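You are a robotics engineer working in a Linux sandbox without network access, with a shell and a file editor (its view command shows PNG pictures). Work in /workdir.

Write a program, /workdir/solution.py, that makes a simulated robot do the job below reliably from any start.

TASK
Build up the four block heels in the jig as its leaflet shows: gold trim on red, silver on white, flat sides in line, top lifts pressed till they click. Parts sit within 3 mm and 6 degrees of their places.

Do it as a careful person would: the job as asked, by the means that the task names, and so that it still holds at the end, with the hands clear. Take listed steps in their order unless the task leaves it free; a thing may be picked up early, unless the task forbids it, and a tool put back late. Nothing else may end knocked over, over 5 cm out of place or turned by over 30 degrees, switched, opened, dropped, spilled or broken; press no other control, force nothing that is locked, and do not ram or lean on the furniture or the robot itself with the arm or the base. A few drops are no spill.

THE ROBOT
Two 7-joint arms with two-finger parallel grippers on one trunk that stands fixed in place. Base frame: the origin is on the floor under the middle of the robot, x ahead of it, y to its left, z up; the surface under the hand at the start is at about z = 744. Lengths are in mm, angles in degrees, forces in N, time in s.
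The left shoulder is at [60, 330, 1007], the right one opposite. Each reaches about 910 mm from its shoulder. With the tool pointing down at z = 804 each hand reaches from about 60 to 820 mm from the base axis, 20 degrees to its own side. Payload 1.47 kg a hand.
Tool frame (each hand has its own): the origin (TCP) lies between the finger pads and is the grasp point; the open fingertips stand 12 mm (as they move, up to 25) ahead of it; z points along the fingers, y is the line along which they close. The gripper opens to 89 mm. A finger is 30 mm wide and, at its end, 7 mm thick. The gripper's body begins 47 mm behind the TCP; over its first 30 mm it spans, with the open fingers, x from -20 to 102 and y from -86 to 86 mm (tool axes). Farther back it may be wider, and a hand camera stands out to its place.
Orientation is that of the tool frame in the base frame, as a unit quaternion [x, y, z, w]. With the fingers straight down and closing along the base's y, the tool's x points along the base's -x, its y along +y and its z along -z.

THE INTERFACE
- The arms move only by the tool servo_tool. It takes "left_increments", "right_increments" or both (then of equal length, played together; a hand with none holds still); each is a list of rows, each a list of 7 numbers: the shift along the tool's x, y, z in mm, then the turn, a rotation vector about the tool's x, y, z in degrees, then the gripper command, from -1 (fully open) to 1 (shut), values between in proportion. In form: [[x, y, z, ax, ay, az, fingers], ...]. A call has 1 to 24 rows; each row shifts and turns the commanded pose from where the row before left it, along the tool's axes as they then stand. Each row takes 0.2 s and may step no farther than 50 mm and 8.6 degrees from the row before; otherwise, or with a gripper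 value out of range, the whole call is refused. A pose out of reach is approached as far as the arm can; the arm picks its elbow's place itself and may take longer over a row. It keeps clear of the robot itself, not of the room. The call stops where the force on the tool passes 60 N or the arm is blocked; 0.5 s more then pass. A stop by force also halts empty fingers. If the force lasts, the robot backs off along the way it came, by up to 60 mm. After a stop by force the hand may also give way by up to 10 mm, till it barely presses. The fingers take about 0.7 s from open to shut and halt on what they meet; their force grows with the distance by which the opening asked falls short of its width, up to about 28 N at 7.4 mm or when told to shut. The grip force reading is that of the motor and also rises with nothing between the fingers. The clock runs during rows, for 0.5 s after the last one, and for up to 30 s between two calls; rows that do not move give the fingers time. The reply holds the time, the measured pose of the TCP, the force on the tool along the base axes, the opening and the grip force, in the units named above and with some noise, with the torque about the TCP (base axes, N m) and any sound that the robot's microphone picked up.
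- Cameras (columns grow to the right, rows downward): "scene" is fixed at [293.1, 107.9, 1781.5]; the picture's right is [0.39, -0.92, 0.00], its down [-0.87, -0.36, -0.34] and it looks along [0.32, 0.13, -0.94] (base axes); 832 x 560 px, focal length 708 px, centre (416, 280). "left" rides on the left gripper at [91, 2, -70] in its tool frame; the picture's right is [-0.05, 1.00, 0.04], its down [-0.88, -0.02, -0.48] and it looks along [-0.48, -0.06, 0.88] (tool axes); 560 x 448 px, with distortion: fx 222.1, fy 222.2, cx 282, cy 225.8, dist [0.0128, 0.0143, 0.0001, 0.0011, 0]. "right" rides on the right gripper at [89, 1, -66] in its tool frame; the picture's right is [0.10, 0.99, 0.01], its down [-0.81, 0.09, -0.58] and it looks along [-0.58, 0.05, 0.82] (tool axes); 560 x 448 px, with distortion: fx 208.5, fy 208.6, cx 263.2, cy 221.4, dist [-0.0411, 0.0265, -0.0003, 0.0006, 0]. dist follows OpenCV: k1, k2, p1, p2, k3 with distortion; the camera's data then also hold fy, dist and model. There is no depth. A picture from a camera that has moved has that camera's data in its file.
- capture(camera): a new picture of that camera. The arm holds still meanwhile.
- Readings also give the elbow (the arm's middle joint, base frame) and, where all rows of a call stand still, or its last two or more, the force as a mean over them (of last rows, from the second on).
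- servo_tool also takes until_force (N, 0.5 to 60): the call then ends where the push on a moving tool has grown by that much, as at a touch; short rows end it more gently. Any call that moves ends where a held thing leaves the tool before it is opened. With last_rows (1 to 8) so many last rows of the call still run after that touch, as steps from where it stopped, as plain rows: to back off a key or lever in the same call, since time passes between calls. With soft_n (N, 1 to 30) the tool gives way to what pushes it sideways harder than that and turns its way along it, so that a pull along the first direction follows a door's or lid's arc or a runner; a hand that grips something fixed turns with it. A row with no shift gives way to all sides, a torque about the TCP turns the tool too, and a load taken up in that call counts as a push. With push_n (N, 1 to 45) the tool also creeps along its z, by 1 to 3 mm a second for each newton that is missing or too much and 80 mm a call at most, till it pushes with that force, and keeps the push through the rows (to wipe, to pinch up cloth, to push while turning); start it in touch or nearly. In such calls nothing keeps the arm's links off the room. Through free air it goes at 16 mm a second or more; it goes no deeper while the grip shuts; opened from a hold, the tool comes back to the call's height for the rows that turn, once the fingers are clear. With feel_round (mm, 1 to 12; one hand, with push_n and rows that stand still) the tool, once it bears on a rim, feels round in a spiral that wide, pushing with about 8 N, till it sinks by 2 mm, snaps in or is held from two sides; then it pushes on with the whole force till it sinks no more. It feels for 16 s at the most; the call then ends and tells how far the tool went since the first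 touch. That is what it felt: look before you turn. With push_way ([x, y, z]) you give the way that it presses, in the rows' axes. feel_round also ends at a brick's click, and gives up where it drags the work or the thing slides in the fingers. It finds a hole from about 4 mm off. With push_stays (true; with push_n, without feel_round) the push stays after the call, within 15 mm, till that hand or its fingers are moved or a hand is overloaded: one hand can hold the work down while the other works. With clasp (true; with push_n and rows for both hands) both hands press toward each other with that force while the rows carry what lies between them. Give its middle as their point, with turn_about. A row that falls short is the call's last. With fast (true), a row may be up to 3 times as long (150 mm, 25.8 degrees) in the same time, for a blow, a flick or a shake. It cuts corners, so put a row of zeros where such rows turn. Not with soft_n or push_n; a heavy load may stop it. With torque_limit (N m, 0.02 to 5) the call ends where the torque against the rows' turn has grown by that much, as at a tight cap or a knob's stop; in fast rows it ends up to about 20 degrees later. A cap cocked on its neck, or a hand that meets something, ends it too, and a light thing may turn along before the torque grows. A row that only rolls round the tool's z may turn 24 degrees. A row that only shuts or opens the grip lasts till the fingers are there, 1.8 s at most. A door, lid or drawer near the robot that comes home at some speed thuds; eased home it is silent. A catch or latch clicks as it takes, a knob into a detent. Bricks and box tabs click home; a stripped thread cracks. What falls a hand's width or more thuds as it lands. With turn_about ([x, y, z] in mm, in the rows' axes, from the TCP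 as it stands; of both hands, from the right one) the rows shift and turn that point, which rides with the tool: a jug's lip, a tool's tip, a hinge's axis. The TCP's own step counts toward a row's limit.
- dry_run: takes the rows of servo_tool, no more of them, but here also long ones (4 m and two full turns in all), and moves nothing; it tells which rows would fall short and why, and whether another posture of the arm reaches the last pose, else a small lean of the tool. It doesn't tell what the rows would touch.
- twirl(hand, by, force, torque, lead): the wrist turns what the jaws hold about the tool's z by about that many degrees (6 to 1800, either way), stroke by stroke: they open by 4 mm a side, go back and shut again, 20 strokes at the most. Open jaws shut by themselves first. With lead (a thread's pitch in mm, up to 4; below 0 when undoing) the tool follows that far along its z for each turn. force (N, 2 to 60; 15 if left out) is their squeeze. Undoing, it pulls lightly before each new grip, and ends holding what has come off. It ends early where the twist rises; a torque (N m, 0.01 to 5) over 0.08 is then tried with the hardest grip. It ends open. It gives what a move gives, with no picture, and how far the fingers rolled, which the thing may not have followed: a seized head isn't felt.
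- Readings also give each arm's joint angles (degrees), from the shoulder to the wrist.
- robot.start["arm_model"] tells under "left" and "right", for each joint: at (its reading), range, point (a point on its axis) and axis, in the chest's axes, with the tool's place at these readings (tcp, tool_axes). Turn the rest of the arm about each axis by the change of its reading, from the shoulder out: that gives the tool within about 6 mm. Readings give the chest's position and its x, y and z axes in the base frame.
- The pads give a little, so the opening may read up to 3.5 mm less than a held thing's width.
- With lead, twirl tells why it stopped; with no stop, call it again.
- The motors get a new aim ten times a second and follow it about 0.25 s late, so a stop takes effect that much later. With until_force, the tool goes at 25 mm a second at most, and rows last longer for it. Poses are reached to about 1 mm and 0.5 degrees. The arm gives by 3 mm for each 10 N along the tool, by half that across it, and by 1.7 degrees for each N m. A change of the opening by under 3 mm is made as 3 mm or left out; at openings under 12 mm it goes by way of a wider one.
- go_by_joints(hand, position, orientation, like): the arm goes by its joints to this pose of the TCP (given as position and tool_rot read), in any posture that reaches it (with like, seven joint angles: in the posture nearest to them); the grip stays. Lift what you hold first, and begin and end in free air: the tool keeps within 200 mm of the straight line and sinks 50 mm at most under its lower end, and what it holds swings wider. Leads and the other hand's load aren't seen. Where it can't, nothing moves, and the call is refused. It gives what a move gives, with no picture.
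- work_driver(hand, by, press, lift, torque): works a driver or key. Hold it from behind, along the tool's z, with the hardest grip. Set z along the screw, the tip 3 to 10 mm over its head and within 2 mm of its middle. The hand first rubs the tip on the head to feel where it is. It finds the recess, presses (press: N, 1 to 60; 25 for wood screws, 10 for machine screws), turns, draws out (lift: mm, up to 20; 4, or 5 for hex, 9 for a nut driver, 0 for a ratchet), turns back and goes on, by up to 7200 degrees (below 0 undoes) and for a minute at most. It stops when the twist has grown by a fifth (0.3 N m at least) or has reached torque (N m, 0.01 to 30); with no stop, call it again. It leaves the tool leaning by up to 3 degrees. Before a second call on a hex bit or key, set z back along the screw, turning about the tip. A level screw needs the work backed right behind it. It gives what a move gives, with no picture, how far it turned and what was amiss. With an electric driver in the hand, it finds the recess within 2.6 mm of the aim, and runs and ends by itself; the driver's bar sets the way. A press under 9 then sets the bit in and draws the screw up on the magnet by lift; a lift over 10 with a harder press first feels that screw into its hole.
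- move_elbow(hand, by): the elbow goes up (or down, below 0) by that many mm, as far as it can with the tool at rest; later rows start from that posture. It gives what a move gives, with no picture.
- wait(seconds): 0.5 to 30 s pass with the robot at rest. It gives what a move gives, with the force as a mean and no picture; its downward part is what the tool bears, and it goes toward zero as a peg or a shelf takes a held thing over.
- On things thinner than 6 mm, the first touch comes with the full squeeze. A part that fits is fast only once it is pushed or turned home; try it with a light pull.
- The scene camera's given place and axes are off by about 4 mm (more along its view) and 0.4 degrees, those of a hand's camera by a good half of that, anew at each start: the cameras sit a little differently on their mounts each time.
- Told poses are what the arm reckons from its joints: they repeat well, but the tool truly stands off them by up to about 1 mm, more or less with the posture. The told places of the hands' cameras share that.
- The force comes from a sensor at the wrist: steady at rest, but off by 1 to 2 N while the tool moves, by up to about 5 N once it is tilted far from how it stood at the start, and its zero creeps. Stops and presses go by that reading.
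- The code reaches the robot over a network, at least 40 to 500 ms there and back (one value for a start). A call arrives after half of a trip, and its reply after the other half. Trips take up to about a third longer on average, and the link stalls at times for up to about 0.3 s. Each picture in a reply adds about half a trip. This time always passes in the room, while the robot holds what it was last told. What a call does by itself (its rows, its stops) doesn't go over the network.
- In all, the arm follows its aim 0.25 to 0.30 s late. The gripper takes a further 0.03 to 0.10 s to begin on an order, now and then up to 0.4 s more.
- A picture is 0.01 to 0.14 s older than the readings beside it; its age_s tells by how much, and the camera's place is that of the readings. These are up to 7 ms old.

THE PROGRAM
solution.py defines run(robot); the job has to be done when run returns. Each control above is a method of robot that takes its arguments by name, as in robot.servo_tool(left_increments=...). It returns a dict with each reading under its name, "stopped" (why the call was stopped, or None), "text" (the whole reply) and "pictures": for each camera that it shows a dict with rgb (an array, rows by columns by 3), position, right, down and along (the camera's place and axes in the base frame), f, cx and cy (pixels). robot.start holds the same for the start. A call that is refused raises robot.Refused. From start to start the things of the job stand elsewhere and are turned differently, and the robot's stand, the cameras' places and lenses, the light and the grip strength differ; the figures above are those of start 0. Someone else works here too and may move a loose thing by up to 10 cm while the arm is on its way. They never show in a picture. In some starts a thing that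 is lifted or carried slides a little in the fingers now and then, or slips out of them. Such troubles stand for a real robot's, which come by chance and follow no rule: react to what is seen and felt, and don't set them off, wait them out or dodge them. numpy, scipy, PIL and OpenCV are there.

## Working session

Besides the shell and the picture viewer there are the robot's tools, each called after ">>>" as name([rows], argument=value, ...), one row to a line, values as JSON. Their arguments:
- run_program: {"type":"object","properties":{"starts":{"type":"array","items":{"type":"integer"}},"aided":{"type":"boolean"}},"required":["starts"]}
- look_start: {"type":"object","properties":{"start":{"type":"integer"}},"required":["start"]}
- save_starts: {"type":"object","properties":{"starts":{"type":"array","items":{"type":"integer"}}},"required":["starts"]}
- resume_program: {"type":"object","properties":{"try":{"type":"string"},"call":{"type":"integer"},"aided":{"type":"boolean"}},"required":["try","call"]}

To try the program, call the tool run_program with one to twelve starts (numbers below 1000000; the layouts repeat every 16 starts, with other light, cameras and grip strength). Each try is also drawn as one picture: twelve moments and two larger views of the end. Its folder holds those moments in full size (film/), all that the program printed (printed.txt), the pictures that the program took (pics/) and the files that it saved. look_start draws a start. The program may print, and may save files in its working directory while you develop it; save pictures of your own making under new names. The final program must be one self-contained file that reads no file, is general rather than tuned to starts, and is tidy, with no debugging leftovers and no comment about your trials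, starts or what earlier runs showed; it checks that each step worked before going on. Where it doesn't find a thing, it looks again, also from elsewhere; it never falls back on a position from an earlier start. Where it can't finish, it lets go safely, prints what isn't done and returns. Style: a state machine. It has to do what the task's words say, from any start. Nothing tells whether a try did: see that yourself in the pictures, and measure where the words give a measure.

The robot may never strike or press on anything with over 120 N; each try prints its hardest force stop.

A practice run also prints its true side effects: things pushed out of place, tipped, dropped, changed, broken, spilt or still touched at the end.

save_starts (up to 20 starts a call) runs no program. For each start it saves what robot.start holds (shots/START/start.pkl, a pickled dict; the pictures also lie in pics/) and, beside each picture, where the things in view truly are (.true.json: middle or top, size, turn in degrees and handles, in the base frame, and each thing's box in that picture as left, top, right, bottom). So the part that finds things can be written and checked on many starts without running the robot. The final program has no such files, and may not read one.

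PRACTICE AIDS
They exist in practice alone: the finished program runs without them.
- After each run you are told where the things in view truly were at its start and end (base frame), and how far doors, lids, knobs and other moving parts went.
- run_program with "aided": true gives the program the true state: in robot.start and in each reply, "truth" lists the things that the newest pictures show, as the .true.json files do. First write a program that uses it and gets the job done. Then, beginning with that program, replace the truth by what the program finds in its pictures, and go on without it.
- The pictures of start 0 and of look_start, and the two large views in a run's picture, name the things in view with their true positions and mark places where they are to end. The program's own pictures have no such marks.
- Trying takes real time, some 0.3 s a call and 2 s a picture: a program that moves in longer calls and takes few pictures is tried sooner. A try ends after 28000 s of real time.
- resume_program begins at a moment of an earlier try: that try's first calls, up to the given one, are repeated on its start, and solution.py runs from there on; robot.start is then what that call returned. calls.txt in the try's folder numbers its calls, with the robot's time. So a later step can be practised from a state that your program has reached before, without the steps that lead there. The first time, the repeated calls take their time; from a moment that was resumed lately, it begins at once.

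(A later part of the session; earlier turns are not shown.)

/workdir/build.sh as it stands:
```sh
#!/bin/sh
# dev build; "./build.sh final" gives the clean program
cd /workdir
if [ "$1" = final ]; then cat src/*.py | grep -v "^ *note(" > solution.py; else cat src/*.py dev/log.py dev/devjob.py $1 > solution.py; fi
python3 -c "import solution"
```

```bash
cd /workdir && cat src/60_move.py src/70_job.py
```

```text
# ------------------------------------------------- moving about and looking

class Hands:
    """Both arms: one works over the bench while the other waits at its side."""

    def __init__(self, robot, bench):
        readings = dict(robot.start)
        self.arms = [Arm(robot, side, readings) for side in ("left", "right")]
        self.bench = bench

    def way_is_clear(self, arm, stops, relief, load):
        def room(pose):
            points = np.vstack([arm.bulk(pose, arm.gap), carry(pose, load)])
            return relief.room(points - 12 * Z)

        needed = min(18, room(stops[0]) - 4, room(stops[-1]) - 4)
        postures = [arm.joints] + [arm.posture(stop)[0] for stop in stops[1:]]
        return all(room(arm.chain(joints)[2]) >= max(needed, 0)
                   for start, end in zip(postures, postures[1:])
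                   for joints in np.linspace(start, end, 3 + int(np.abs(end - start).max() / 2))[1:-1])

    def raised(self, arm, pose, height, load):
        """The pose with all of the hand over a height, drawn in as far as the reach asks."""
        lowest = np.vstack([arm.bulk(pose, arm.gap), carry(pose, load)])[:, 2].min()
        pose = shift(z=max(0, self.bench.level + height - lowest)) @ pose
        for _ in range(20):
            if arm.posture(pose)[1] < 8:
                pose = shift(*10 * unit((arm.shoulder - place_of(pose))[:2])) @ pose
        return pose

    def travel(self, arm, pose, held=None):
        """Bring a hand to a pose by the lowest clear way."""
        relief = self.bench.relief(without=held)
        load = carry(arm.hold, held.shape.edges[::2, 0]) if held else np.zeros((1, 3))
        for height in (0, 70, 100, 140, 200, TALLEST + 25):
            stops = [arm.pose] + [self.raised(arm, end, height, load) for end in (arm.pose, pose)]
            stops = [stop for stop, then in zip(stops[1:], stops[2:] + [pose])
                     if min(norm(place_of(stop - other)) for other in (then, stops[0])) > 5]
            if self.way_is_clear(arm, [arm.pose, *stops, pose], relief, load):
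                break
        for stop in stops + [pose]:
            arm.swing(stop, arm.posture(stop)[0])

    def park(self, arm):
        side = np.sign(arm.shoulder[1])
        pose = upright(arm.shoulder + (90, 350 * side, 75), 75 * side) @ TOOL_DOWN
        if norm(place_of(arm.pose - pose)) > 30:
            self.travel(arm, pose)

    def go(self, arm, pose, held=None):
        for other in self.arms:
            if other is not arm:
                self.park(other)
        self.travel(arm, pose, held)

    def nearest(self, point):
        """The arm that gets at a point best; the one that is out already has a lead."""
        return min(self.arms, key=lambda arm: norm(point - arm.shoulder)
                   + 0.15 * norm(point - place_of(arm.pose)))

    def look(self, arm, point, distance, spin=0, lean=0, held=None):
        """A picture of a point, from as near the wished side as the arm can get."""
        relief = self.bench.relief(without=held)
        changes = itertools.product((0, 40, 80, 130, 190), range(-lean, 45 - lean, 5), (0, 25, -25, 50, -50))
        for farther, leaner, turned in sorted(changes, key=lambda c: np.abs(c) @ (1, 3, 2)):
            pose = (upright(point, arm.azimuth(point)) @ turn(-Y * (lean + leaner))
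                    @ turn(Z * (spin + turned)) @ shift(z=distance + farther) @ TOOL_DOWN)
            if arm.reaches(pose) and relief.room(arm.bulk(pose, arm.gap) - 25 * Z) >= 26:
                self.go(arm, pose, held)
                return arm.picture()
        raise Trouble(f"the {arm.side} hand cannot look at {np.round(point)}")

    def survey(self, aside):
        """Pictures of the whole bench, from over everything that stands on it."""
        views, height = [], ROUGH_LEVEL + TALLEST + 40
        for arm in self.arms:
            if self.bench.jig is None and arm.pose[2, 3] < height:
                arm.nudge(Z * (height - arm.pose[2, 3]))
        for arm, columns in zip(self.arms, ((160, 400, 640), (-320, -80))):
            for k, y in enumerate(columns):
                for x in (450, 740)[::(-1) ** k]:
                    eye = np.array([x, y]) - aside
                    pose = turn(Z * arm.azimuth(eye)) @ turn(-Y * 24) @ TOOL_DOWN
                    point = *(eye - place_of(pose @ arm.camera)[:2]), height
                    self.go(arm, moved_to(pose, point))
                    views.append(arm.picture())
        return views


# ------------------------------------------------------------------ the job

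@dataclasses.dataclass
class Fit:
    """How a kind of part goes in.

    Its seat lies so high over the jig's plate.  At mouth over the seat it meets its
    counterpart, and at release over the seat it is let go.  It is lowered aside of its
    seat, toward the nests' open side, and in the end pressed with so many newtons.
    """

    seat: float
    mouth: float
    release: float = 0.0
    aside: float = 0.0
    press: float = 0.0


FITS = {"heel": Fit(0, 8, aside=1.5),
        "keeper": Fit(0, PIN_HEIGHT, release=13, press=8),
        "tube": Fit(TUBE_TOP - TUBE_LENGTH, TUBE_LENGTH + HEEL_HEIGHT - TUBE_TOP, release=12),
        "trim": Fit(HEEL_HEIGHT, TUBE_TOP - HEEL_HEIGHT),
        "lift": Fit(HEEL_HEIGHT + TRIM_HEIGHT, LIFT_PIN - 1, press=50)}
SURVEY_SHIFTS = (0, 0), (70, 90), (-30, -90), (120, -30)
MOST_TROUBLES = 10


class Step:
    """One part's place in the leaflet's order."""

    def __init__(self, kind, nest):
        self.kind, self.nest, self.fit = kind, nest, FITS[kind]
        self.part, self.pressed, self.done = None, False, False
        self.troubles = self.moves = self.straightenings = 0
        self.survey_shifts = itertools.cycle(SURVEY_SHIFTS)

    def __str__(self):
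        return self.kind if self.kind == "keeper" else f"{self.kind} {self.nest + 1}"


class Job:
    """The state machine: each state is a method that returns the next state."""

    def __init__(self, robot):
        self.robot, self.bench = robot, Bench()
        self.hands = Hands(robot, self.bench)
        self.steps = [Step(kind, nest) for kind in FITS for nest in range(COUNTS[kind])]
        self.step, self.arm, self.views = self.steps[0], self.hands.arms[0], []
        self.plan = self.origin = self.lost_at = None
        self.tries = 0

    def run(self):
        state = self.survey
        while state:
            try:
                state = state()
            except (Trouble, self.robot.Refused) as trouble:
                print(f"{self.step}: {trouble}")
                self.step.troubles += 1
                state = self.recover if self.step.troubles < MOST_TROUBLES + 2 else self.finish
        undone = [str(step) for step in self.steps if not step.done]
        print("Not done: " + ", ".join(undone) if undone else "All four heels are built up.")

    # What the states share.

    @property
    def part(self):
        return self.step.part

    def seat(self):
        bench = self.bench
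        if self.step.kind == "keeper":
            return bench.jig.pose @ shift(PIN_X * bench.scale)
        return bench.nest(self.step.nest) @ shift(z=self.step.fit.seat * bench.scale)

    def planner(self):
        return Planner(self.bench, self.hands.arms, self.part, self.seat())

    def loose_parts(self):
        """The known parts that would do for this step, the one at hand first."""
        label = self.bench.labels[self.step.nest]
        colour = {"heel": label, "trim": TRIM_FOR[label]}.get(self.step.kind)
        built_in = [step.part for step in self.steps if step.done]
        parts = [part for part in self.bench.all_of(self.step.kind)
                 if part.colour == colour and part not in built_in]
        return sorted(parts, key=lambda part: (part is not self.part, -part.place[1]))

    def see_held(self, view, carried):
        """Bring the part's pose in the fingers up to date; on its way it may have slid down."""
        arm, part = self.arm, self.part
        pose = view.tool @ arm.hold
        if carried and part.kind != "tube":
            slid = [shift(z=-depth) @ pose for depth in np.arange(0, 14, 0.5)]
            scores = [edge_scores(view, part.shape, lower, offsets_within(0.5, 0.5)).max()
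                      + 0.1 * (lower is slid[0]) for lower in slid]
            pose = slid[np.argmax(scores)]
        leeway = 1.5, 1, 0.3 if carried else 0.03, 0.5, 3, 0.01 if part.kind == "tube" else 4
        axes = turn(Z * bearing(np.cross(view.tool[:3, 1], Z)))
        pose, share = refit([view], part.shape, pose, leeway, axes=axes)
        note("held", part, pose, share, view)
        if share > 0.45:
            part.pose, arm.hold = pose, inverse(view.tool) @ pose
        return share > 0.45 or part.kind == "tube"

    def inspect(self, point):
        """Look at a spot from three sides for the part that is missing."""
        bench, kind, arm = self.bench, self.step.kind, self.hands.nearest(point)
        point, distance = np.append(point[:2], bench.level), {"tube": 110, "keeper": 190}.get(kind, 150)
        views = [self.hands.look(arm, point, distance, spin) for spin in (-100, 0, 100)]
        note("lost", views, point)
        bench.find(kind, views, bench.odd_spots(views, point, 80))
        if not bench.lacks(kind):
            self.step.part = bench.all_of(kind)[-1]

    # The states.

    def survey(self):
        """Look over the bench and find the jig."""
        self.views = self.hands.survey(next(self.step.survey_shifts))
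        self.bench.find_jig(self.views)
        self.bench.calibrate(self.views, [arm.mount_error for arm in self.hands.arms])
        self.bench.carve(self.views)
        return self.measure_jig

    def measure_jig(self):
        """Look at the jig closely with both hands, and read its labels."""
        bench = self.bench
        for arm in reversed(self.hands.arms):
            point = min((place_of(bench.nest(k)) for k in (0.5, 2.5)),
                        key=lambda point: norm(point - arm.shoulder))
            self.views += [self.hands.look(arm, point, 125, spin, lean)
                           for spin, lean in ((-100, 0), (0, 30), (0, 0), (100, 0))]
        bench.calibrate(self.views, [arm.mount_error for arm in self.hands.arms])
        bench.read_labels(self.views)
        return self.find_parts

    def find_parts(self):
        """Find the racks and the parts in the pictures taken so far."""
        bench = self.bench
        bench.carve(self.views)
        for kind in COUNTS:
            bench.find(kind, self.views)
        bench.usual_oddities = bench.oddities(self.views)
        self.views, self.lost_at = [], bench.jig.place
        return self.choose

    def choose(self):
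        """Take up the leaflet's next step, and plan its part's next move."""
        waiting = [step for step in self.steps if not step.done]
        if not waiting or max(waiting[0].troubles, waiting[0].moves / 2) >= MOST_TROUBLES:
            return self.finish
        self.step, self.plan = waiting[0], None
        self.step.moves += 1
        if not self.loose_parts():
            return self.sweep
        for part in self.loose_parts():
            self.step.part = part
            self.plan = self.planner().best()
            if self.plan:
                self.arm = self.plan.arm
                return self.approach
        if self.step.kind == "keeper":
            return self.shove
        raise Trouble("no hand can get at the part")

    def shove(self):
        """Swing the keeper off the jig's edge, so that a finger fits between them."""
        way = self.planner().shove()
        if not way:
            raise Trouble("no hand can get at the part")
        self.arm, (start, *stops) = way
        self.hands.go(self.arm, shift(z=60) @ start)
        self.arm.open_to(0)
        if not (self.bench.see_again(self.part, [self.arm.picture()], 2, [0])
                and self.arm.close_in(start, (20, 0))):
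            raise Trouble("the part is not where it was")
        for stop in stops:
            self.arm.slide(stop, 3, until_force=8)
        self.arm.nudge(3 * unit(place_of(start - stops[0])))
        self.arm.nudge(Z * 60, stride=10)
        return self.search

    def approach(self):
        """Bring the open fingers round the part, looking at it on the way."""
        arm, part, grasp = self.arm, self.part, self.plan.grasp
        if part.kind == "keeper" and not self.bench.see_again(
                part, [self.hands.look(arm, part.place, 160)]):
            raise Trouble("the part is not where it was")
        self.hands.go(arm, shift(z=60) @ part.pose @ grasp.tool)
        arm.open_to(grasp.opening)
        for heights in ([28], [14, 5, 0]):
            if not self.bench.see_again(part, [arm.picture()]):
                raise Trouble("the part is not where it was")
            tool = part.pose @ grasp.tool
            if not arm.close_in(tool, heights) and place_of(arm.pose - tool)[2] > 2.5:
                raise Trouble("the fingers met something")
        if grasp.on_floor:
            arm.sink_to(tool[2, 3] - 6, 1)
            arm.nudge(Z * (0.6 + tip_reach(grasp.width) - tip_reach(grasp.opening)))
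        return self.grip

    def grip(self):
        """Shut the fingers, see how the part sits in them, and lift it."""
        arm, part, grasp = self.arm, self.part, self.plan.grasp
        arm.open_to(0)
        least = LEAST_HOLD if grasp.good_for < SEATING else max(grasp.width - 4.5, LEAST_HOLD)
        if not least < arm.gap < grasp.opening - 2:
            arm.open_to(grasp.opening)
            raise Trouble("the fingers did not get the part")
        self.origin, self.tries = part.pose, 0
        arm.hold = inverse(arm.pose) @ part.pose
        arm.hold[1, 3] = inverse(grasp.tool)[1, 3]
        self.see_held(arm.picture(), carried=False)
        if arm.nudge(Z * 60, stride=8)["stopped"] or not arm.holding:
            raise Trouble("the part did not come along")
        return self.carry_over if self.plan.final else self.put_down

    def put_down(self):
        """Set the part down on the mat."""
        arm, part, plan = self.arm, self.part, self.plan
        tool = plan.goal @ plan.grasp.tool
        self.hands.go(arm, shift(z=45) @ tool, part)
        arm.sink_to(tool[2, 3] - 6, 3)
        arm.open_to(plan.grasp.opening)
        part.pose, arm.hold = plan.goal, None
        arm.nudge(Z * 60, stride=12)
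        return self.choose if self.bench.see_again(part, [arm.picture()]) else self.search

    def carry_over(self):
        """Bring the part over its seat, and see both of them in one picture."""
        arm, part, plan, bench = self.arm, self.part, self.plan, self.bench
        self.tries += 1
        over = self.step.fit.mouth + (50 if part.kind in ("heel", "keeper") else 30)
        self.hands.go(arm, shift(z=over) @ plan.goal @ inverse(arm.hold), part)
        if part.kind in ("heel", "keeper", "tube"):
            arm.nudge(-Z * 12)
        view = arm.picture()
        if not arm.holding or not self.see_held(view, carried=True):
            raise Trouble("the part has slipped")
        if part.kind in ("heel", "keeper"):
            bench.see_again(bench.jig, [view], 3, [0])
        seat, nest = self.seat(), bench.nest(self.step.nest)
        if part.kind == "tube":
            seat[:2, 3] = dark_spot(view, carry(nest, Z * HEEL_HEIGHT * bench.scale),
                                    HEEL_BORE * bench.scale)[0][:2]
        elif part.kind in ("trim", "lift"):
            mouth = bench.tube_mouth(view, carry(nest, Z * TUBE_TOP * bench.scale))
            seat[:2, 3] = seat[:2, 3] if mouth is None else mouth[:2]
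        note("spot", place_of(seat - self.seat())[:2])
        plan.goal = seat @ turn(Z * 30 * round((yaw_of(plan.goal) - yaw_of(seat)) / 30))
        return self.insert

    def insert(self):
        """Lower the part into its seat, feeling round for the way in where it meets a rim."""
        arm, goal, fit, scale = self.arm, self.plan.goal, self.step.fit, self.bench.scale
        tool = goal @ inverse(arm.hold)
        lowest = tool[2, 3] + (fit.release * scale or -3)
        entered = tool[2, 3] + scale * (0.6 * fit.release + 0.4 * fit.mouth)
        arm.clicked = False
        entry = shift(*-fit.aside * goal[:3, 0]) @ tool
        if arm.close_in(entry, fit.mouth * scale + np.array([9, 6, 3])):
            arm.slide(moved_to(entry, (*entry[:2, 3], lowest)), 1.5, until_force=4)
        note("left", arm.pose[2, 3] - tool[2, 3])
        if arm.pose[2, 3] > entered and arm.holding:
            arm.feel_round(1 + 2 * self.tries, 6)
            arm.sink_to(lowest)
            note("felt", place_of(arm.pose - tool))
        if arm.pose[2, 3] > entered or norm(place_of(arm.pose - tool)[:2]) > 7 or not arm.holding:
            raise Trouble("it did not go in")
        if fit.aside:
            arm.slide(moved_to(tool, (*tool[:2, 3], arm.pose[2, 3] + 0.3)), 0.7, until_force=3)
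        return self.release

    def release(self):
        """Let the seated part go without a jerk, and rise."""
        arm, part = self.arm, self.part
        arm.ease()
        arm.open_to(self.plan.grasp.width + 8)
        part.pose, arm.hold = self.plan.goal, None
        arm.nudge(Z * (50 if part.kind in ("heel", "keeper") else 35), stride=10)
        return self.check

    def check(self):
        """See that the part sits in its place, with its flat side in line."""
        step, part, bench = self.step, self.part, self.bench
        views, expected = [self.arm.picture()], part.pose
        if not bench.see_again(part, views, 2) or norm(place_of(part.pose - expected)) > 2:
            part.pose = expected
            views += [self.hands.look(self.arm, part.place, 90, spin) for spin in (-70, 70)]
            if not bench.see_again(part, views, 3, range(0, 360, 8)) and not step.pressed:
                raise Trouble("it is not in its place")
        error = inverse(self.seat()) @ part.pose
        off, turned = norm(place_of(error)[:2]), abs(yaw_of(error))
        note("error", place_of(error), turned)
        limit = {"heel": 3.5, "trim": 3, "lift": 4.5 if step.pressed else 2.5}.get(part.kind, 180)
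        if (turned > limit or part.kind == "heel" and off > 1.8) and step.straightenings < 4:
            return self.straighten
        if step.fit.press and not step.pressed:
            return self.press
        step.done = True
        return self.choose

    def straighten(self):
        """Take hold of the seated part again and turn it in line."""
        arm, part, plan = self.plan.arm, self.part, self.plan
        note("! straighten")
        self.arm = arm
        self.step.straightenings += 1
        tool = part.pose @ plan.grasp.tool
        self.hands.go(arm, shift(z=35) @ tool)
        arm.open_to(plan.grasp.width + 8)
        if not arm.close_in(tool, (10, 4, 0.5)):
            raise Trouble("the fingers met something")
        arm.open_to(0)
        plan.goal = self.seat() if part.kind == "heel" else moved_to(self.seat(), part.place)
        arm.slide(plan.goal @ inverse(part.pose) @ arm.aim, 1, until_force=5)
        return self.release

    def press(self):
        """Press the keeper down on its pins, or a top lift in till it clicks."""
        part, bench = self.part, self.bench
        if part.kind == "keeper":
            top, yaws = self.seat() @ shift(-6, 0, KEEPER_HEIGHT * bench.scale), (90, -90)
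        else:
            top, yaws = part.pose @ shift(z=LIFT_HEIGHT * bench.scale), range(0, 360, 30)
        relief = bench.relief(without=part)
        ways = [(arm, top @ pinch((0, 0, 0), yaw, 0, 0)) for arm in self.hands.arms for yaw in yaws]
        arm, tool = min(ways, key=lambda way: strain(*way, [0], relief, 0)
                        + 2 * (way[0] is not self.arm))
        arm.clicked, self.arm = self.arm.clicked, arm
        self.hands.go(arm, shift(z=45) @ tool)
        arm.open_to(0)
        arm.sink_to(tool[2, 3] - 5, 3)
        if abs(place_of(arm.pose - tool)[2]) < 4.5:
            arm.press(10 if arm.clicked else self.step.fit.press)
        left = place_of(arm.pose - tool)[2]
        note("left", left)
        arm.nudge(Z * 45)
        arm.open_to(50)
        self.step.pressed = arm.clicked if part.kind == "lift" else abs(left) < 2.5
        if not self.step.pressed:
            raise Trouble("it does not go home")
        return self.check

    def recover(self):
        """Back off after a trouble, and decide how to go on."""
        arm, part, plan = self.arm, self.part, self.plan
        if not self.bench.labels:
            return self.survey if self.step.troubles < len(SURVEY_SHIFTS) else self.finish
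        arm.ease()
        carried = arm.hold is not None
        if carried:
            part.pose = arm.pose @ arm.hold
        if arm.pose[2, 3] < self.bench.level + 130:
            arm.nudge(Z * 45, stride=5)
        if arm.holding and plan.final and self.tries < 3:
            return self.carry_over
        if arm.holding:
            part.pose, plan.final = self.origin, False
            plan.goal = self.planner().resting_place(arm, plan.grasp)
            return self.put_down
        arm.hold = None
        if carried and plan.final and norm(place_of(part.pose - plan.goal)[:2]) < 8:
            part.pose = plan.goal
            arm.open_to(50)
            return self.check
        return self.search if self.step.troubles < MOST_TROUBLES else self.finish

    def search(self):
        """Look for the step's part round where it was last."""
        if self.part:
            self.bench.things.remove(self.part)
            self.lost_at, self.step.part = self.part.place, None
            self.inspect(self.lost_at)
        return self.choose if self.part else self.sweep

    def sweep(self):
        """Look for a missing part over the whole bench, and closely where something is odd."""
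        bench, kind = self.bench, self.step.kind
        views = self.hands.survey(next(self.step.survey_shifts))
        bench.find("tube rack", views)
        bench.find(kind, views)
        for spot in bench.odd_spots(views, self.lost_at, 400):
            if bench.lacks(kind):
                with contextlib.suppress(Trouble):
                    self.inspect(spot)
        if not self.loose_parts():
            raise Trouble("the part is not in sight")
        return self.choose

    def finish(self):
        """Let go of whatever is still held, and bring the hands clear."""
        if self.arm.holding:
            self.arm.sink_to(self.bench.level, 5)
            self.arm.open_to(self.plan.grasp.opening)
            self.arm.nudge(Z * 60, stride=12)
        for arm in self.hands.arms:
            with contextlib.suppress(Trouble):
                self.hands.park(arm)


def run(robot):
    Job(robot).run()
```

```bash
cd /workdir && cat dev/log.py dev/devjob.py dev/drop.py dev/plantest2.py dev/findtest.py dv.py sm.py lg.sh
```

```text
import pickle, time
np.set_printoptions(precision=2, suppress=True, linewidth=170)
class Logged:
    def __init__(s, robot, verbose=False):
        s._r=robot; s.start=robot.start; s.Refused=robot.Refused; s.n=0; s.last=dict(robot.start); s.tag=''; s.verbose=verbose
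        s.f=open('log.txt','w'); s.truth=robot.start.get('truth')
        for c in ('left','right','scene'):
            if c not in s.start['pictures']: s.start['pictures'][c]=robot.capture(camera=c)['pictures'][c]; s.n+=1
        pickle.dump({k:v for k,v in robot.start.items()},open('start.pkl','wb'))
    def note(s,*a):
        print('#',*a,file=s.f,flush=True)
    def __getattr__(s,name):
        def call(**kw):
            try: o=getattr(s._r,name)(**kw); s.n+=1
            except s.Refused as e:
                s.note('! REFUSED',name,str(e)[:60],*[np.round(kw[k],0) for k in('position','like') if k in kw],'from',np.round(s.last.get(str(kw.get('hand'))+'_joint angles',0))); raise
            if 'truth' in o: s.truth=o['truth']
            if name=='capture':
                d=dict(o); d['last']={k:v for k,v in s.last.items() if k not in('pictures','text','truth','arm_model')}
                pickle.dump(d,open(f"cap{s.n:04d}_{kw['camera']}_{s.tag}.pkl",'wb')); print(s.n,'capture',kw['camera'],s.tag,file=s.f,flush=True)
            elif name!='dry_run':
                s.last.update(o); h=kw.get('hand') or ('right' if 'right_increments' in kw else 'left')
                rows=kw.get(h+'_increments'); opt={k:v for k,v in kw.items() if 'increments' not in k and k not in('hand','position','orientation','like')}
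                extra=[l for l in o['text'].split('\n') if not l.startswith(('left','right','time','chest'))]
                print(s.n,o['time'],name[:5],h[0],np.sum(rows,0)[:3] if rows else '',opt or '','p',o[h+'_position'],'F',o[h+'_force'],'gap',o[h+'_finger_gap'],o[h+'_gripper_force'],' | '.join(e.replace('the force on the tool changed by as much as was asked; the commanded pose now lies on the row\'s line, as far along as the tool got','touch') for e in extra),file=s.f,flush=True)
            return o
        return call


import traceback
NAMES={'heel':'block heel','keeper':'keeper','tube':'tube','trim':'trim','lift':'lift'}
class DevJob(Job):
    def __init__(s, robot):
        super().__init__(robot); s.robot=robot; s.k=0; globals()['note']=s.note
        names=[n for n in vars(Job) if not n.startswith('_')]
        for name in names[names.index('survey'):]: setattr(s,name,s.wrapped(name,getattr(s,name)))
        if 'RESUME' in globals():
            d=pickle.load(open(RESUME,'rb')); b=s.bench; b.set_jig(d['jig']); b.labels=d['labels']; b.top=cv2.imdecode(d['top'],0); b.clutter=cv2.imdecode(d['clutter'],0)
            b.carved=cv2.imdecode(d.get('carved',d['clutter']),0); b.things+=[Thing(k,b.scale,p,c) for k,p,c in d['things']]
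            for t,(i,done) in zip(s.steps,d['steps']): t.part,t.done=b.things[i] if i else None,done
            for a,e in zip(s.hands.arms,d['E']): a.mount_error[:]=e; a.grip=float(np.clip(1-2*a.gap/FULL_GAP,-1,1))
            s.survey=s.choose
    def wrapped(s,name,f):
        def g():
            s.robot.tag=f'{s.step}'.replace(' ','')+'-'+name; t=time.process_time()
            if name=='choose': s.dump()
            s.robot.note('STATE',s.step,name,'call',s.robot.n)
            try: r=f()
            except Trouble as e: s.robot.note('TROUBLE',s.step,name,e); raise
            if name=='measure_jig': s.robot.note('jig',s.bench.jig.place,round(yaw_of(s.bench.jig.pose),2),'level',round(s.bench.level,2),'scale',round(s.bench.scale,3),*[a.mount_error for a in s.hands.arms],s.bench.labels)
            if name=='find_parts': s.robot.note('found',len(s.bench.things))
            if name=='choose' and r==s.approach: s.robot.note('PLAN',s.step,s.arm.side,s.part.place,f't{tilt_of(s.part.pose):.0f}>{tilt_of(s.plan.goal):.0f} g{s.plan.grasp.good_for}','lean',round(180-tilt_of(s.part.pose@s.plan.grasp.tool)),round(180-tilt_of(s.plan.goal@s.plan.grasp.tool)),'yaw',round(yaw_of(s.plan.grasp.tool)),'final' if s.plan.final else f'RELAY {place_of(s.plan.goal)}')
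            return r
        g.__name__=name
        return g
    def dump(s):
        b=s.bench
        d=dict(jig=[*b.jig.place,yaw_of(b.jig.pose),b.scale],labels=b.labels,top=cv2.imencode('.png',b.top)[1],carved=cv2.imencode('.png',b.carved)[1],clutter=cv2.imencode('.png',b.clutter)[1],things=[(t.kind,t.pose,t.colour) for t in b.things[1:]],E=[a.mount_error for a in s.hands.arms],steps=[(b.things.index(t.part) if t.part in b.things else None,t.done) for t in s.steps])
        pickle.dump(d,open(f'state{s.robot.n:04d}.pkl','wb'))
    def err(s,thing,pose):
        c=[t for t in (s.robot.truth or []) if NAMES.get(thing.kind,'#') in t['name']]
        if not c: return ''
        k=thing.shape.corners; mid=carry(pose,(k.min(0)+k.max(0))/2); t=min(c,key=lambda t:norm(mid-t['centre']))
        return f"true-est {np.round(t['centre']-mid,1)} yaw {wrap(t['yaw']+90-yaw_of(pose)) if thing.kind!='tube' else 0:.1f} tilt {t['tilt']}/{tilt_of(pose):.1f}"
    def note(s,what,*a):
        if what in('seen','held'):
            thing,pose,share,view=a; old=view.tool@s.arm.hold if what=='held' else thing.pose
            d=place_of(pose)-place_of(old); r=turn_of(pose@inverse(old))
            if what=='held': d=d@view.tool[:3,:3]; r=r@view.tool[:3,:3]
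            s.robot.note(what,thing.kind,f'share {share:.2f} moved',d,'turned',r.round(1),s.err(thing,pose))
            im=cv2.resize(view.rgb,None,fx=2,fy=2,interpolation=cv2.INTER_CUBIC).clip(0,255).astype(np.uint8)
            for p in edge_pixels(view,thing.shape,pose,s.bench.screens(thing) if what=='seen' else ())[1]: cv2.circle(im,(int(round(2*p[0]+.5)),int(round(2*p[1]+.5))),1,(0,255,255),-1)
            if thing.kind not in('jig','keeper'): im=cv2.getRectSubPix(im,(280,280),tuple(map(float,2*view.project(carry(pose,thing.shape.corners.mean(0))))))
            cv2.imwrite(f'ov{s.robot.n:04d}_{s.robot.tag}_{what}_{thing.kind}.jpg',im[...,::-1])
        elif what=='lost':
            s.dump()
            cv2.imwrite(f'lost{s.robot.n:04d}.jpg',np.hstack([v.rgb for v in a[0]])[...,::-1].astype(np.uint8))
            s.robot.note('! lost at',a[1].round(),[(t['centre'],t['yaw'],t['tilt']) for t in s.robot.truth or [] if NAMES[s.step.kind] in t['name'] and 'rack' not in t['name'] and norm((t['centre']-a[1])[:2])<130])
        else: s.robot.note(what,*a)
def run(robot):
    robot=Logged(robot)
    try: DevJob(robot).run()
    except Exception: print(traceback.format_exc()[-900:])


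# data gathering: drop each part on its way, look, and go on with the next one
class DevJob(DevJob):
    def __init__(s, robot):
        s.rng=np.random.default_rng(int(sum(robot.start['left_position'])*10))
        super().__init__(robot)
    def carry_over(s):
        arm,part=s.arm,s.part
        if part.kind not in DROP: return Job.carry_over(s)
        over=s.step.fit.mouth+(50 if part.kind in('heel','keeper') else 30)
        end=shift(z=over)@s.goal@inverse(arm.hold); f=s.rng.choice([0.3,0.55,0.8,1.0])
        p=place_of(arm.pose)*(1-f)+place_of(end)*f; p[2]=end[2,3]+s.rng.uniform(0,20)*(f<1); way=unit(place_of(end-arm.pose)*(1,1,0))*(40 if f<1 else 4)
        T=moved_to(end,p-way)
        if not arm.reaches(T): T=shift(*-way)@end
        s.hands.go(arm,T,part)
        arm.nudge(way/2,stride=20); arm.grip=-1.; arm.nudge(way*1.5,stride=20); arm.open_to(0)
        part.pose=shift(*-way)@arm.pose@arm.hold; arm.hold=None; arm.nudge(Z*40)
        s.bench.things.remove(part); s.dump(); s.robot.tag=f'{s.step}'.replace(' ','')+'-drop'
        point=np.append(part.place[:2],s.bench.level); a=s.hands.nearest(point)
        views=[s.hands.look(a,point,170,spin) for spin in(-100,0,100)]
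        s.robot.note('! dropped',f); note('lost',views); s.step.done=True
        return s.choose
import dv
from dv import *
class R: pass
def arms(run):
    r=R(); r.start=load(f'runs/{run}/start.pkl'); return [Arm(r,s,dict(r.start)) for s in('left','right')]
dv.note=lambda *a: print('   ',*a,end=' ')
def play(b,A,part,seat,name):
    print(name,part.place.round())
    for k in range(6):
        t=time.time(); P=Planner(b,A,part,seat); p=P.best()
        if not p:
            sh=P.shove() if part.kind=='keeper' else None
            print('  NONE',sh and (sh[0].side,[place_of(x).round() for x in sh[1]])); return
        print(p.arm.side,f'g{p.grasp.good_for} c{p.grasp.cost:.1f} t{tilt_of(part.pose):.0f}>{tilt_of(p.goal):.0f} lean {180-tilt_of(part.pose@p.grasp.tool):.0f} {180-tilt_of(p.goal@p.grasp.tool):.0f}',place_of(p.goal).round(),f'{time.time()-t:.1f}s')
        if p.final: return
        part.pose=p.goal
def seat(b,kind,n): return b.jig.pose@shift(PIN_X*b.scale) if kind=='keeper' else b.nest(n)@shift(z=FITS[kind].seat*b.scale)
if __name__=='__main__':
  for run,kind,n,xy in (('019_start9','lift',3,(751,-316)),('019_start10','trim',1,(871,319)),('019_start14','trim',1,(794,516)),('019_start15','lift',2,(893,-186)),('018_start4','keeper',0,(700,0))):
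    b,E,d=loadstate(run); A=arms(run); part=min(b.all_of(kind),key=lambda t:norm(t.place[:2]-xy)); play(b,A,part,seat(b,kind,n),run+kind)
  rng=np.random.default_rng(0); run='018_start11'; A=arms(run)
  for kind,call,tilt,spin in (('lift',400,180,0),('lift',400,180,0),('tube',170,90,0),('tube',170,90,0),('heel',60,97.9,180),('heel',60,97.9,90),('heel',60,180,0),('trim',290,90,180)):
    b,E,d=loadstate(run,call); part=b.all_of(kind)[-1]
    part.pose=upright((*rng.uniform((400,260),(450,330)),b.level),rng.uniform(90,270))@part.shape.grounded(turn(Y*tilt)@turn(Z*spin)); play(b,A,part,seat(b,kind,3),kind)
import dv,sys
from dev.drops import *
N={'heel':'block heel','keeper':'keeper','trim':'trim','lift':'top lift'}
dv.SURE_SCORE=0.15; dv.SURE_SHARE=0.5
for run in sys.argv[1:]:
    b,vs=first(run); known=b.things; b.things=b.things[:1]; b.carve(vs); t0=time.time(); out=''
    match=b.match
    for kind in ("tube rack","lift rack","keeper","heel","trim","lift"):
        ms=[]
        def spy(*a,**k):
            m=match(*a,**k)
            if m: ms.append((m[0],refit(best_views(vs,m[1].place,5),m[1].shape,m[1].pose,(.01,)*6,(2,),b.screens(m[1]))[1],m[1]))
            return m if m and m[0]>0.3 else None
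        b.match=spy; b.find(kind,vs); T,F={},[(0,0)]
        for sc,sh,th in ms:
            tt=[k for k in known if k.kind==kind and norm(k.place-th.place)<22]
            if tt: T[id(tt[0])]=max(T.get(id(tt[0]),(0,0,0)),(sc,sh,angle_between(tt[0].pose[:3,2],th.pose[:3,2])))
            else: F.append((sc,sh))
        out+=f" | {kind[:6]} {len(T)} {min([v[0] for v in T.values()]+[9]):.2f}/{min([v[1] for v in T.values()]+[9]):.2f}{'!' if max([v[2] for v in T.values()]+[0])>15 else ''} F {max(F)[0]:.2f}/{max(F)[1]:.2f}".replace('0.','.')
    print(run[9:],out,f'{time.time()-t0:.0f}s',flush=True)
import glob,pickle,sys,time
for _f in sorted(glob.glob('/workdir/src/*.py')): exec(compile(open(_f).read(),_f,'exec'))
from ld import *
np.set_printoptions(precision=2, suppress=True, linewidth=170)
def ortho(v,x0,x1,y0,y1,z,res):
    xs=np.arange(x1,x0,-res);ys=np.arange(y1,y0,-res)
    P=np.stack([*np.meshgrid(xs,ys,indexing='ij'),np.full((len(xs),len(ys)),z)],-1)
    px=v.project(P); return (sample(v.rgb,px)*v.shows(px)[...,None]).astype(np.uint8)
def overlay(view,items,centre=None,r=50,size=300,screens=()):
    if centre is None: c=view.middle
    else: c=view.project(np.array(centre,float))
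    x0,y0=c[0]-r,c[1]-r; k=size/(2*r)
    im=cv2.warpAffine(view.rgb,np.array([[k,0,-k*x0],[0,k,-k*y0]]),(size,size),flags=cv2.INTER_CUBIC).clip(0,255).astype(np.uint8)
    for shape,pose in items:
        _,px,_=edge_pixels(view,shape,pose,screens)
        for p in px: cv2.circle(im,(int(round((p[0]-x0)*k)),int(round((p[1]-y0)*k))),1 if k>2.5 else 0,(0,255,255),-1)
    return im
def tool(last,h):
    P=shift(*last[h+'_position']); P[:3,:3]=Rotation.from_quat(last[h+'_tool_rot']).as_matrix(); return P
def mkview(o,E=None):
    c=list(o['pictures'])[0]; v=View(pic(o),E[c] if E else np.zeros(6)); v.cam=c
    if c!='scene': v.mask_hand(tool(o['last'],c),o['last'][c+'_finger_gap'])
    return v
def startview(s,c):
    st=pickle.load(open(f'shots/{s}/start.pkl','rb')); return mkview({'pictures':{c:st['pictures'][c]},'last':st})
def showmat(v,s=0.6):
    im=v.rgb.copy(); im[v.mat>0]=im[v.mat>0]*0.3+[0,0,150]; im[v.unhidden==0]=im[v.unhidden==0]*.8+[50,0,0]
    return cv2.resize(im.clip(0,255).astype(np.uint8),(336,250),interpolation=cv2.INTER_AREA)
def loadstate(run,before=10**9):
    f=[f for f in sorted(glob.glob(f'runs/{run}/state*.pkl')) if int(f[-8:-4])<=before][-1]
    d=pickle.load(open(f,'rb')); b=Bench(); b.set_jig(d['jig']); b.labels=d['labels']
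    b.top=cv2.imdecode(d['top'],0); b.clutter=cv2.imdecode(d['clutter'],0)
    b.things+=[Thing(k,b.scale,p,c) for k,p,c in d['things']]
    return b,dict(zip(('left','right'),d['E'])),d
def capfiles(run,tag): return sorted(glob.glob(f'runs/{run}/cap*_{tag}.pkl'))
def load(f): return pickle.load(open(f,'rb'))
def callno(f): return int(f.split('/cap')[1][:4])
def note(*a): pass
import sys,glob,re
for d in sorted(glob.glob(f'runs/{sys.argv[1]}*')):
    print('==',d); line=''
    for l in open(d+'/log.txt'):
        l=re.sub(r'(\d\.\d)\d+',r'\1',re.sub(' +',' ',l.strip()))
        if l.startswith('# PLAN'):
            if line and (len(sys.argv)>2 or re.search('felt|TROUBLE|RELAY|!',line)): print(line[:330])
            line=re.sub(r'\[.*?\] ','',l[7:],count=1).replace('lean','ln').replace(' final','')
        elif re.match('# (left|felt|TROUBLE|!)',l): line+=' |'+l[1:]
        elif 'heard' in l: line+=' |'+('' if 'snap' in l else ' !')+l.split('heard:')[1]
        elif 'stopped' in l and 'touch' not in l and 'sank' not in l: line+=' | ! '+l.split('stopped')[1][:90]
    print(line[:330])
#!/bin/sh
# lg.sh run 'step regex' : the log of a step
awk -v p="STATE $2" '/^# STATE/{on=($0~p)} on' runs/$1*/log.txt | grep -v ' capture ' | sed -e "s/{'until_force': \([0-9]*\)}/u\1/" -e 's/stopped in row \([0-9]*\) ([a-z]* hand)/stop\1/' -e 's/  */ /g' -e 's/servo //' | cut -c1-${3:-190}
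```

```bash
cd /workdir && ./build.sh && cat dev/drops.py && ls runs | tail -15 && du -sh runs && df -h . | tail -1
```

```text
from dv import *
N={'tube':'tube','trim':'trim','lift':'lift','heel':'block heel','keep':'keeper'}
def cases(pattern):
    for run in sorted(glob.glob(f'runs/{pattern}*')):
        fs=capfiles(run[5:],'*-drop')
        for k in range(0,len(fs),3):
            o=[load(f) for f in fs[k:k+3]]; tag=fs[k].split('_')[-1][:-9]; kind=tag[:4]
            b,E,d=loadstate(run[5:],callno(fs[k])); vs=[mkview(x,E) for x in o]
            b.carved=cv2.imdecode(d.get('carved',d['clutter']),0)
            T={tuple(t['centre']):t for x in o for t in x['truth'] if N[kind] in t['name']}.values()
            known=[t.place for t in b.all_of(kind)]; p=vs[1].tool[:3,3]+vs[1].tool[:3,2]*170
            T=[t for t in T if all(norm((t['centre']-q)[:2])>9 for q in known)]
            T.sort(key=lambda t:norm((t['centre']-p)[:2]))
            yield run[5:],tag,{'keep':'keeper'}.get(kind,kind),b,vs,p,T
def first(run):
    f=sorted(glob.glob(f'runs/{run}/state*.pkl'))[0]; b,E,d=loadstate(run+'/..//'+run,int(f[-8:-4])) if 0 else loadstate(run,int(f[-8:-4]))
    b.carved=cv2.imdecode(d.get('carved',d['clutter']),0)
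    return b,[mkview(load(c),E) for c in sorted(glob.glob(f'runs/{run}/cap*.pkl')) if callno(c)<=int(f[-8:-4])]
018_start0
018_start10
018_start11
018_start4
018_start8
018_start9
019_start10
019_start12
019_start13
019_start14
019_start15
019_start9
020_start11
020_start5
020_start6
2.8G	runs
/dev/vda        252G  4.5G   77G   6% /
```

>>> run_program(starts=[1,4,9,12], aided=true)

```text
start 1: the program ran to its end; ended at 901 s after 515 calls; force stops 0; side effects: none; picture: runs/021_start1/film.png
truly, at the start (base frame, mm): keeper bar middle [661.0, 298.0, 753.0], turned -91.0 degrees; red block heel middle [545.0, -122.0, 770.0], turned -97.0 degrees; steel heel tube middle [727.0, 441.0, 770.0], turned 177.0 degrees; gold trim plate middle [443.0, 229.0, 751.0], turned 165.0 degrees; red block heel middle [589.0, 554.0, 770.0], turned -60.0 degrees; steel heel tube middle [727.0, 407.0, 770.0], turned -52.0 degrees; gold trim plate middle [486.0, 63.0, 751.0], turned -88.0 degrees; white block heel middle [435.0, -21.0, 770.0], turned -154.0 degrees; steel heel tube middle [727.0, 374.0, 770.0], turned 131.0 degrees; silver trim plate middle [718.0, -18.0, 751.0], turned 23.0 degrees; white block heel middle [426.0, 512.0, 770.0], turned -16.0 degrees; steel heel tube middle [727.0, 340.0, 770.0], turned 115.0 degrees; silver trim plate middle [465.0, 367.0, 751.0], turned -27.0 degrees; top lift middle [739.0, 530.0, 755.0], turned 146.0 degrees; top lift middle [585.0, 443.0, 755.0], turned -149.0 degrees; top lift middle [616.0, 15.0, 755.0], turned 103.0 degrees
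truly, at the end (base frame, mm): keeper bar middle [551.0, 230.0, 766.0], turned -89.0 degrees; red block heel middle [585.0, 270.0, 783.0], turned -89.0 degrees; gold trim plate middle [582.0, 344.0, 810.0], turned -88.0 degrees; red block heel middle [582.0, 344.0, 783.0], turned -88.0 degrees; gold trim plate middle [586.0, 270.0, 810.0], turned -88.0 degrees; white block heel middle [590.0, 118.0, 783.0], turned -89.0 degrees; silver trim plate middle [591.0, 118.0, 810.0], turned -88.0 degrees; white block heel middle [586.0, 194.0, 783.0], turned -89.0 degrees; steel heel tube middle [591.0, 118.0, 796.0], turned 131.0 degrees; silver trim plate middle [586.0, 194.0, 810.0], turned -91.0 degrees; top lift middle [582.0, 344.0, 813.0], turned -89.0 degrees; top lift middle [586.0, 270.0, 813.0], turned -87.0 degrees; top lift middle [587.0, 194.0, 813.0], turned -88.0 degrees; top lift middle [591.0, 118.0, 813.0], turned -88.0 degrees; clamp nut middle [454.0, 621.0, 755.0], turned -68.0 degrees
All four heels are built up.

start 4: the program ran to its end; ended at 1026 s after 608 calls; force stops 0; side effects: none; picture: runs/021_start4/film.png
truly, at the start (base frame, mm): keeper bar middle [655.0, -2.0, 745.0], turned -90.0 degrees; red block heel middle [433.0, 77.0, 762.0], turned -90.0 degrees; steel heel tube middle [745.0, 198.0, 763.0], turned -7.0 degrees; gold trim plate middle [700.0, 263.0, 742.0], turned -35.0 degrees; red block heel middle [478.0, 386.0, 762.0], turned 28.0 degrees; steel heel tube middle [735.0, 165.0, 763.0], turned -167.0 degrees; gold trim plate middle [443.0, -186.0, 742.0], turned -78.0 degrees; white block heel middle [405.0, -286.0, 762.0], turned 4.0 degrees; steel heel tube middle [724.0, 132.0, 763.0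], turned -91.0 degrees; silver trim plate middle [583.0, -313.0, 742.0], turned -13.0 degrees; white block heel middle [512.0, -314.0, 762.0], turned 37.0 degrees; steel heel tube middle [713.0, 100.0, 763.0], turned 62.0 degrees; silver trim plate middle [761.0, 267.0, 742.0], turned 61.0 degrees; top lift middle [500.0, -25.0, 747.0], turned 179.0 degrees; top lift middle [517.0, 256.0, 747.0], turned -12.0 degrees; top lift middle [628.0, -233.0, 747.0], turned -141.0 degrees
truly, at the end (base frame, mm): keeper bar middle [552.0, 11.0, 758.0], turned 91.0 degrees; red block heel middle [587.0, 50.0, 775.0], turned -88.0 degrees; gold trim plate middle [587.0, 127.0, 804.0], turned -89.0 degrees; red block heel middle [587.0, 127.0, 775.0], turned -89.0 degrees; gold trim plate middle [588.0, 50.0, 804.0], turned -89.0 degrees; white block heel middle [589.0, -27.0, 775.0], turned -90.0 degrees; silver trim plate middle [589.0, -104.0, 804.0], turned -93.0 degrees; white block heel middle [589.0, -104.0, 775.0], turned -89.0 degrees; steel heel tube middle [589.0, -104.0, 788.0], turned 36.0 degrees; silver trim plate middle [589.0, -26.0, 804.0], turned -90.0 degrees; top lift middle [588.0, 50.0, 806.0], turned -90.0 degrees; top lift middle [587.0, 127.0, 806.0], turned -90.0 degrees; top lift middle [589.0, -27.0, 806.0], turned -88.0 degrees; top lift middle [589.0, -104.0, 806.0], turned -88.0 degrees
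All four heels are built up.

start 9: the program ran to its end; ended at 1148 s after 617 calls; force stops 0; side effects: none; picture: runs/021_start9/film.png
truly, at the start (base frame, mm): keeper bar middle [649.0, 28.0, 752.0], turned -86.0 degrees; red block heel middle [499.0, 219.0, 768.0], turned 6.0 degrees; steel heel tube middle [744.0, 181.0, 768.0], turned -84.0 degrees; gold trim plate middle [475.0, 63.0, 750.0], turned 137.0 degrees; red block heel middle [557.0, 246.0, 768.0], turned 171.0 degrees; steel heel tube middle [749.0, 151.0, 768.0], turned -105.0 degrees; gold trim plate middle [606.0, -209.0, 750.0], turned 164.0 degrees; white block heel middle [399.0, -65.0, 768.0], turned 20.0 degrees; steel heel tube middle [755.0, 121.0, 768.0], turned 140.0 degrees; silver trim plate middle [661.0, 307.0, 750.0], turned -160.0 degrees; white block heel middle [437.0, 9.0, 768.0], turned -132.0 degrees; steel heel tube middle [761.0, 90.0, 768.0], turned -180.0 degrees; silver trim plate middle [519.0, -333.0, 750.0], turned -23.0 degrees; top lift middle [583.0, 190.0, 754.0], turned -172.0 degrees; top lift middle [751.0, -316.0, 754.0], turned -73.0 degrees; top lift middle [466.0, -218.0, 754.0], turned 43.0 degrees
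truly, at the end (base frame, mm): keeper bar middle [538.0, -1.0, 764.0], turned -89.0 degrees; red block heel middle [570.0, 34.0, 779.0], turned -87.0 degrees; gold trim plate middle [570.0, 103.0, 805.0], turned -89.0 degrees; red block heel middle [569.0, 103.0, 779.0], turned -89.0 degrees; gold trim plate middle [570.0, 34.0, 805.0], turned -91.0 degrees; white block heel middle [570.0, -105.0, 779.0], turned -89.0 degrees; silver trim plate middle [572.0, -35.0, 805.0], turned -89.0 degrees; white block heel middle [571.0, -35.0, 779.0], turned -89.0 degrees; silver trim plate middle [571.0, -105.0, 805.0], turned -84.0 degrees; top lift middle [570.0, 103.0, 807.0], turned -91.0 degrees; top lift middle [571.0, -105.0, 807.0], turned -90.0 degrees; top lift middle [571.0, 34.0, 807.0], turned -93.0 degrees; top lift middle [572.0, -35.0, 807.0], turned -89.0 degrees
lift 4: it did not go in
lift 4: it is not in its place
All four heels are built up.

start 12: the program ran to its end; ended at 880 s after 564 calls; force stops 0; side effects: none; picture: runs/021_start12/film.png
truly, at the start (base frame, mm): keeper bar middle [714.0, 75.0, 746.0], turned -86.0 degrees; red block heel middle [714.0, 337.0, 762.0], turned -44.0 degrees; steel heel tube middle [765.0, 210.0, 762.0], turned 93.0 degrees; gold trim plate middle [410.0, 214.0, 744.0], turned -125.0 degrees; red block heel middle [816.0, 299.0, 762.0], turned 92.0 degrees; steel heel tube middle [772.0, 179.0, 762.0], turned 143.0 degrees; gold trim plate middle [506.0, 108.0, 744.0], turned 107.0 degrees; white block heel middle [464.0, 43.0, 762.0], turned 94.0 degrees; steel heel tube middle [779.0, 148.0, 762.0], turned -155.0 degrees; silver trim plate middle [471.0, -130.0, 744.0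], turned -130.0 degrees; white block heel middle [602.0, -201.0, 762.0], turned 33.0 degrees; steel heel tube middle [785.0, 117.0, 762.0], turned 134.0 degrees; silver trim plate middle [379.0, 74.0, 744.0], turned -33.0 degrees; top lift middle [700.0, -189.0, 748.0], turned 176.0 degrees; top lift middle [463.0, 148.0, 748.0], turned 121.0 degrees; top lift middle [538.0, -86.0, 748.0], turned -106.0 degrees
truly, at the end (base frame, mm): keeper bar middle [586.0, 54.0, 758.0], turned -92.0 degrees; red block heel middle [625.0, 159.0, 774.0], turned -92.0 degrees; gold trim plate middle [626.0, 159.0, 800.0], turned -92.0 degrees; red block heel middle [620.0, 87.0, 774.0], turned -92.0 degrees; gold trim plate middle [620.0, 87.0, 800.0], turned -93.0 degrees; white block heel middle [618.0, 17.0, 774.0], turned -91.0 degrees; silver trim plate middle [619.0, 18.0, 800.0], turned -92.0 degrees; white block heel middle [617.0, -55.0, 774.0], turned -92.0 degrees; steel heel tube middle [617.0, -54.0, 786.0], turned 116.0 degrees; silver trim plate middle [379.0, 74.0, 744.0], turned -33.0 degrees; top lift middle [700.0, -189.0, 748.0], turned 176.0 degrees; top lift middle [463.0, 148.0, 748.0], turned 121.0 degrees; top lift middle [538.0, -86.0, 748.0], turned -106.0 degrees; top lift middle [576.0, -142.0, 748.0], turned -83.0 degrees
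trim 4: the part is not in sight
trim 4: the part is not in sight
trim 4: the part is not in sight
trim 4: the left arm finds no way
trim 4: the part is not in sight
trim 4: the part is not in sight
trim 4: the part is not in sight
trim 4: the left arm finds no way
trim 4: the part is not in sight
trim 4: the part is not in sight
Not done: trim 4, lift 1, lift 2, lift 3, lift 4
```

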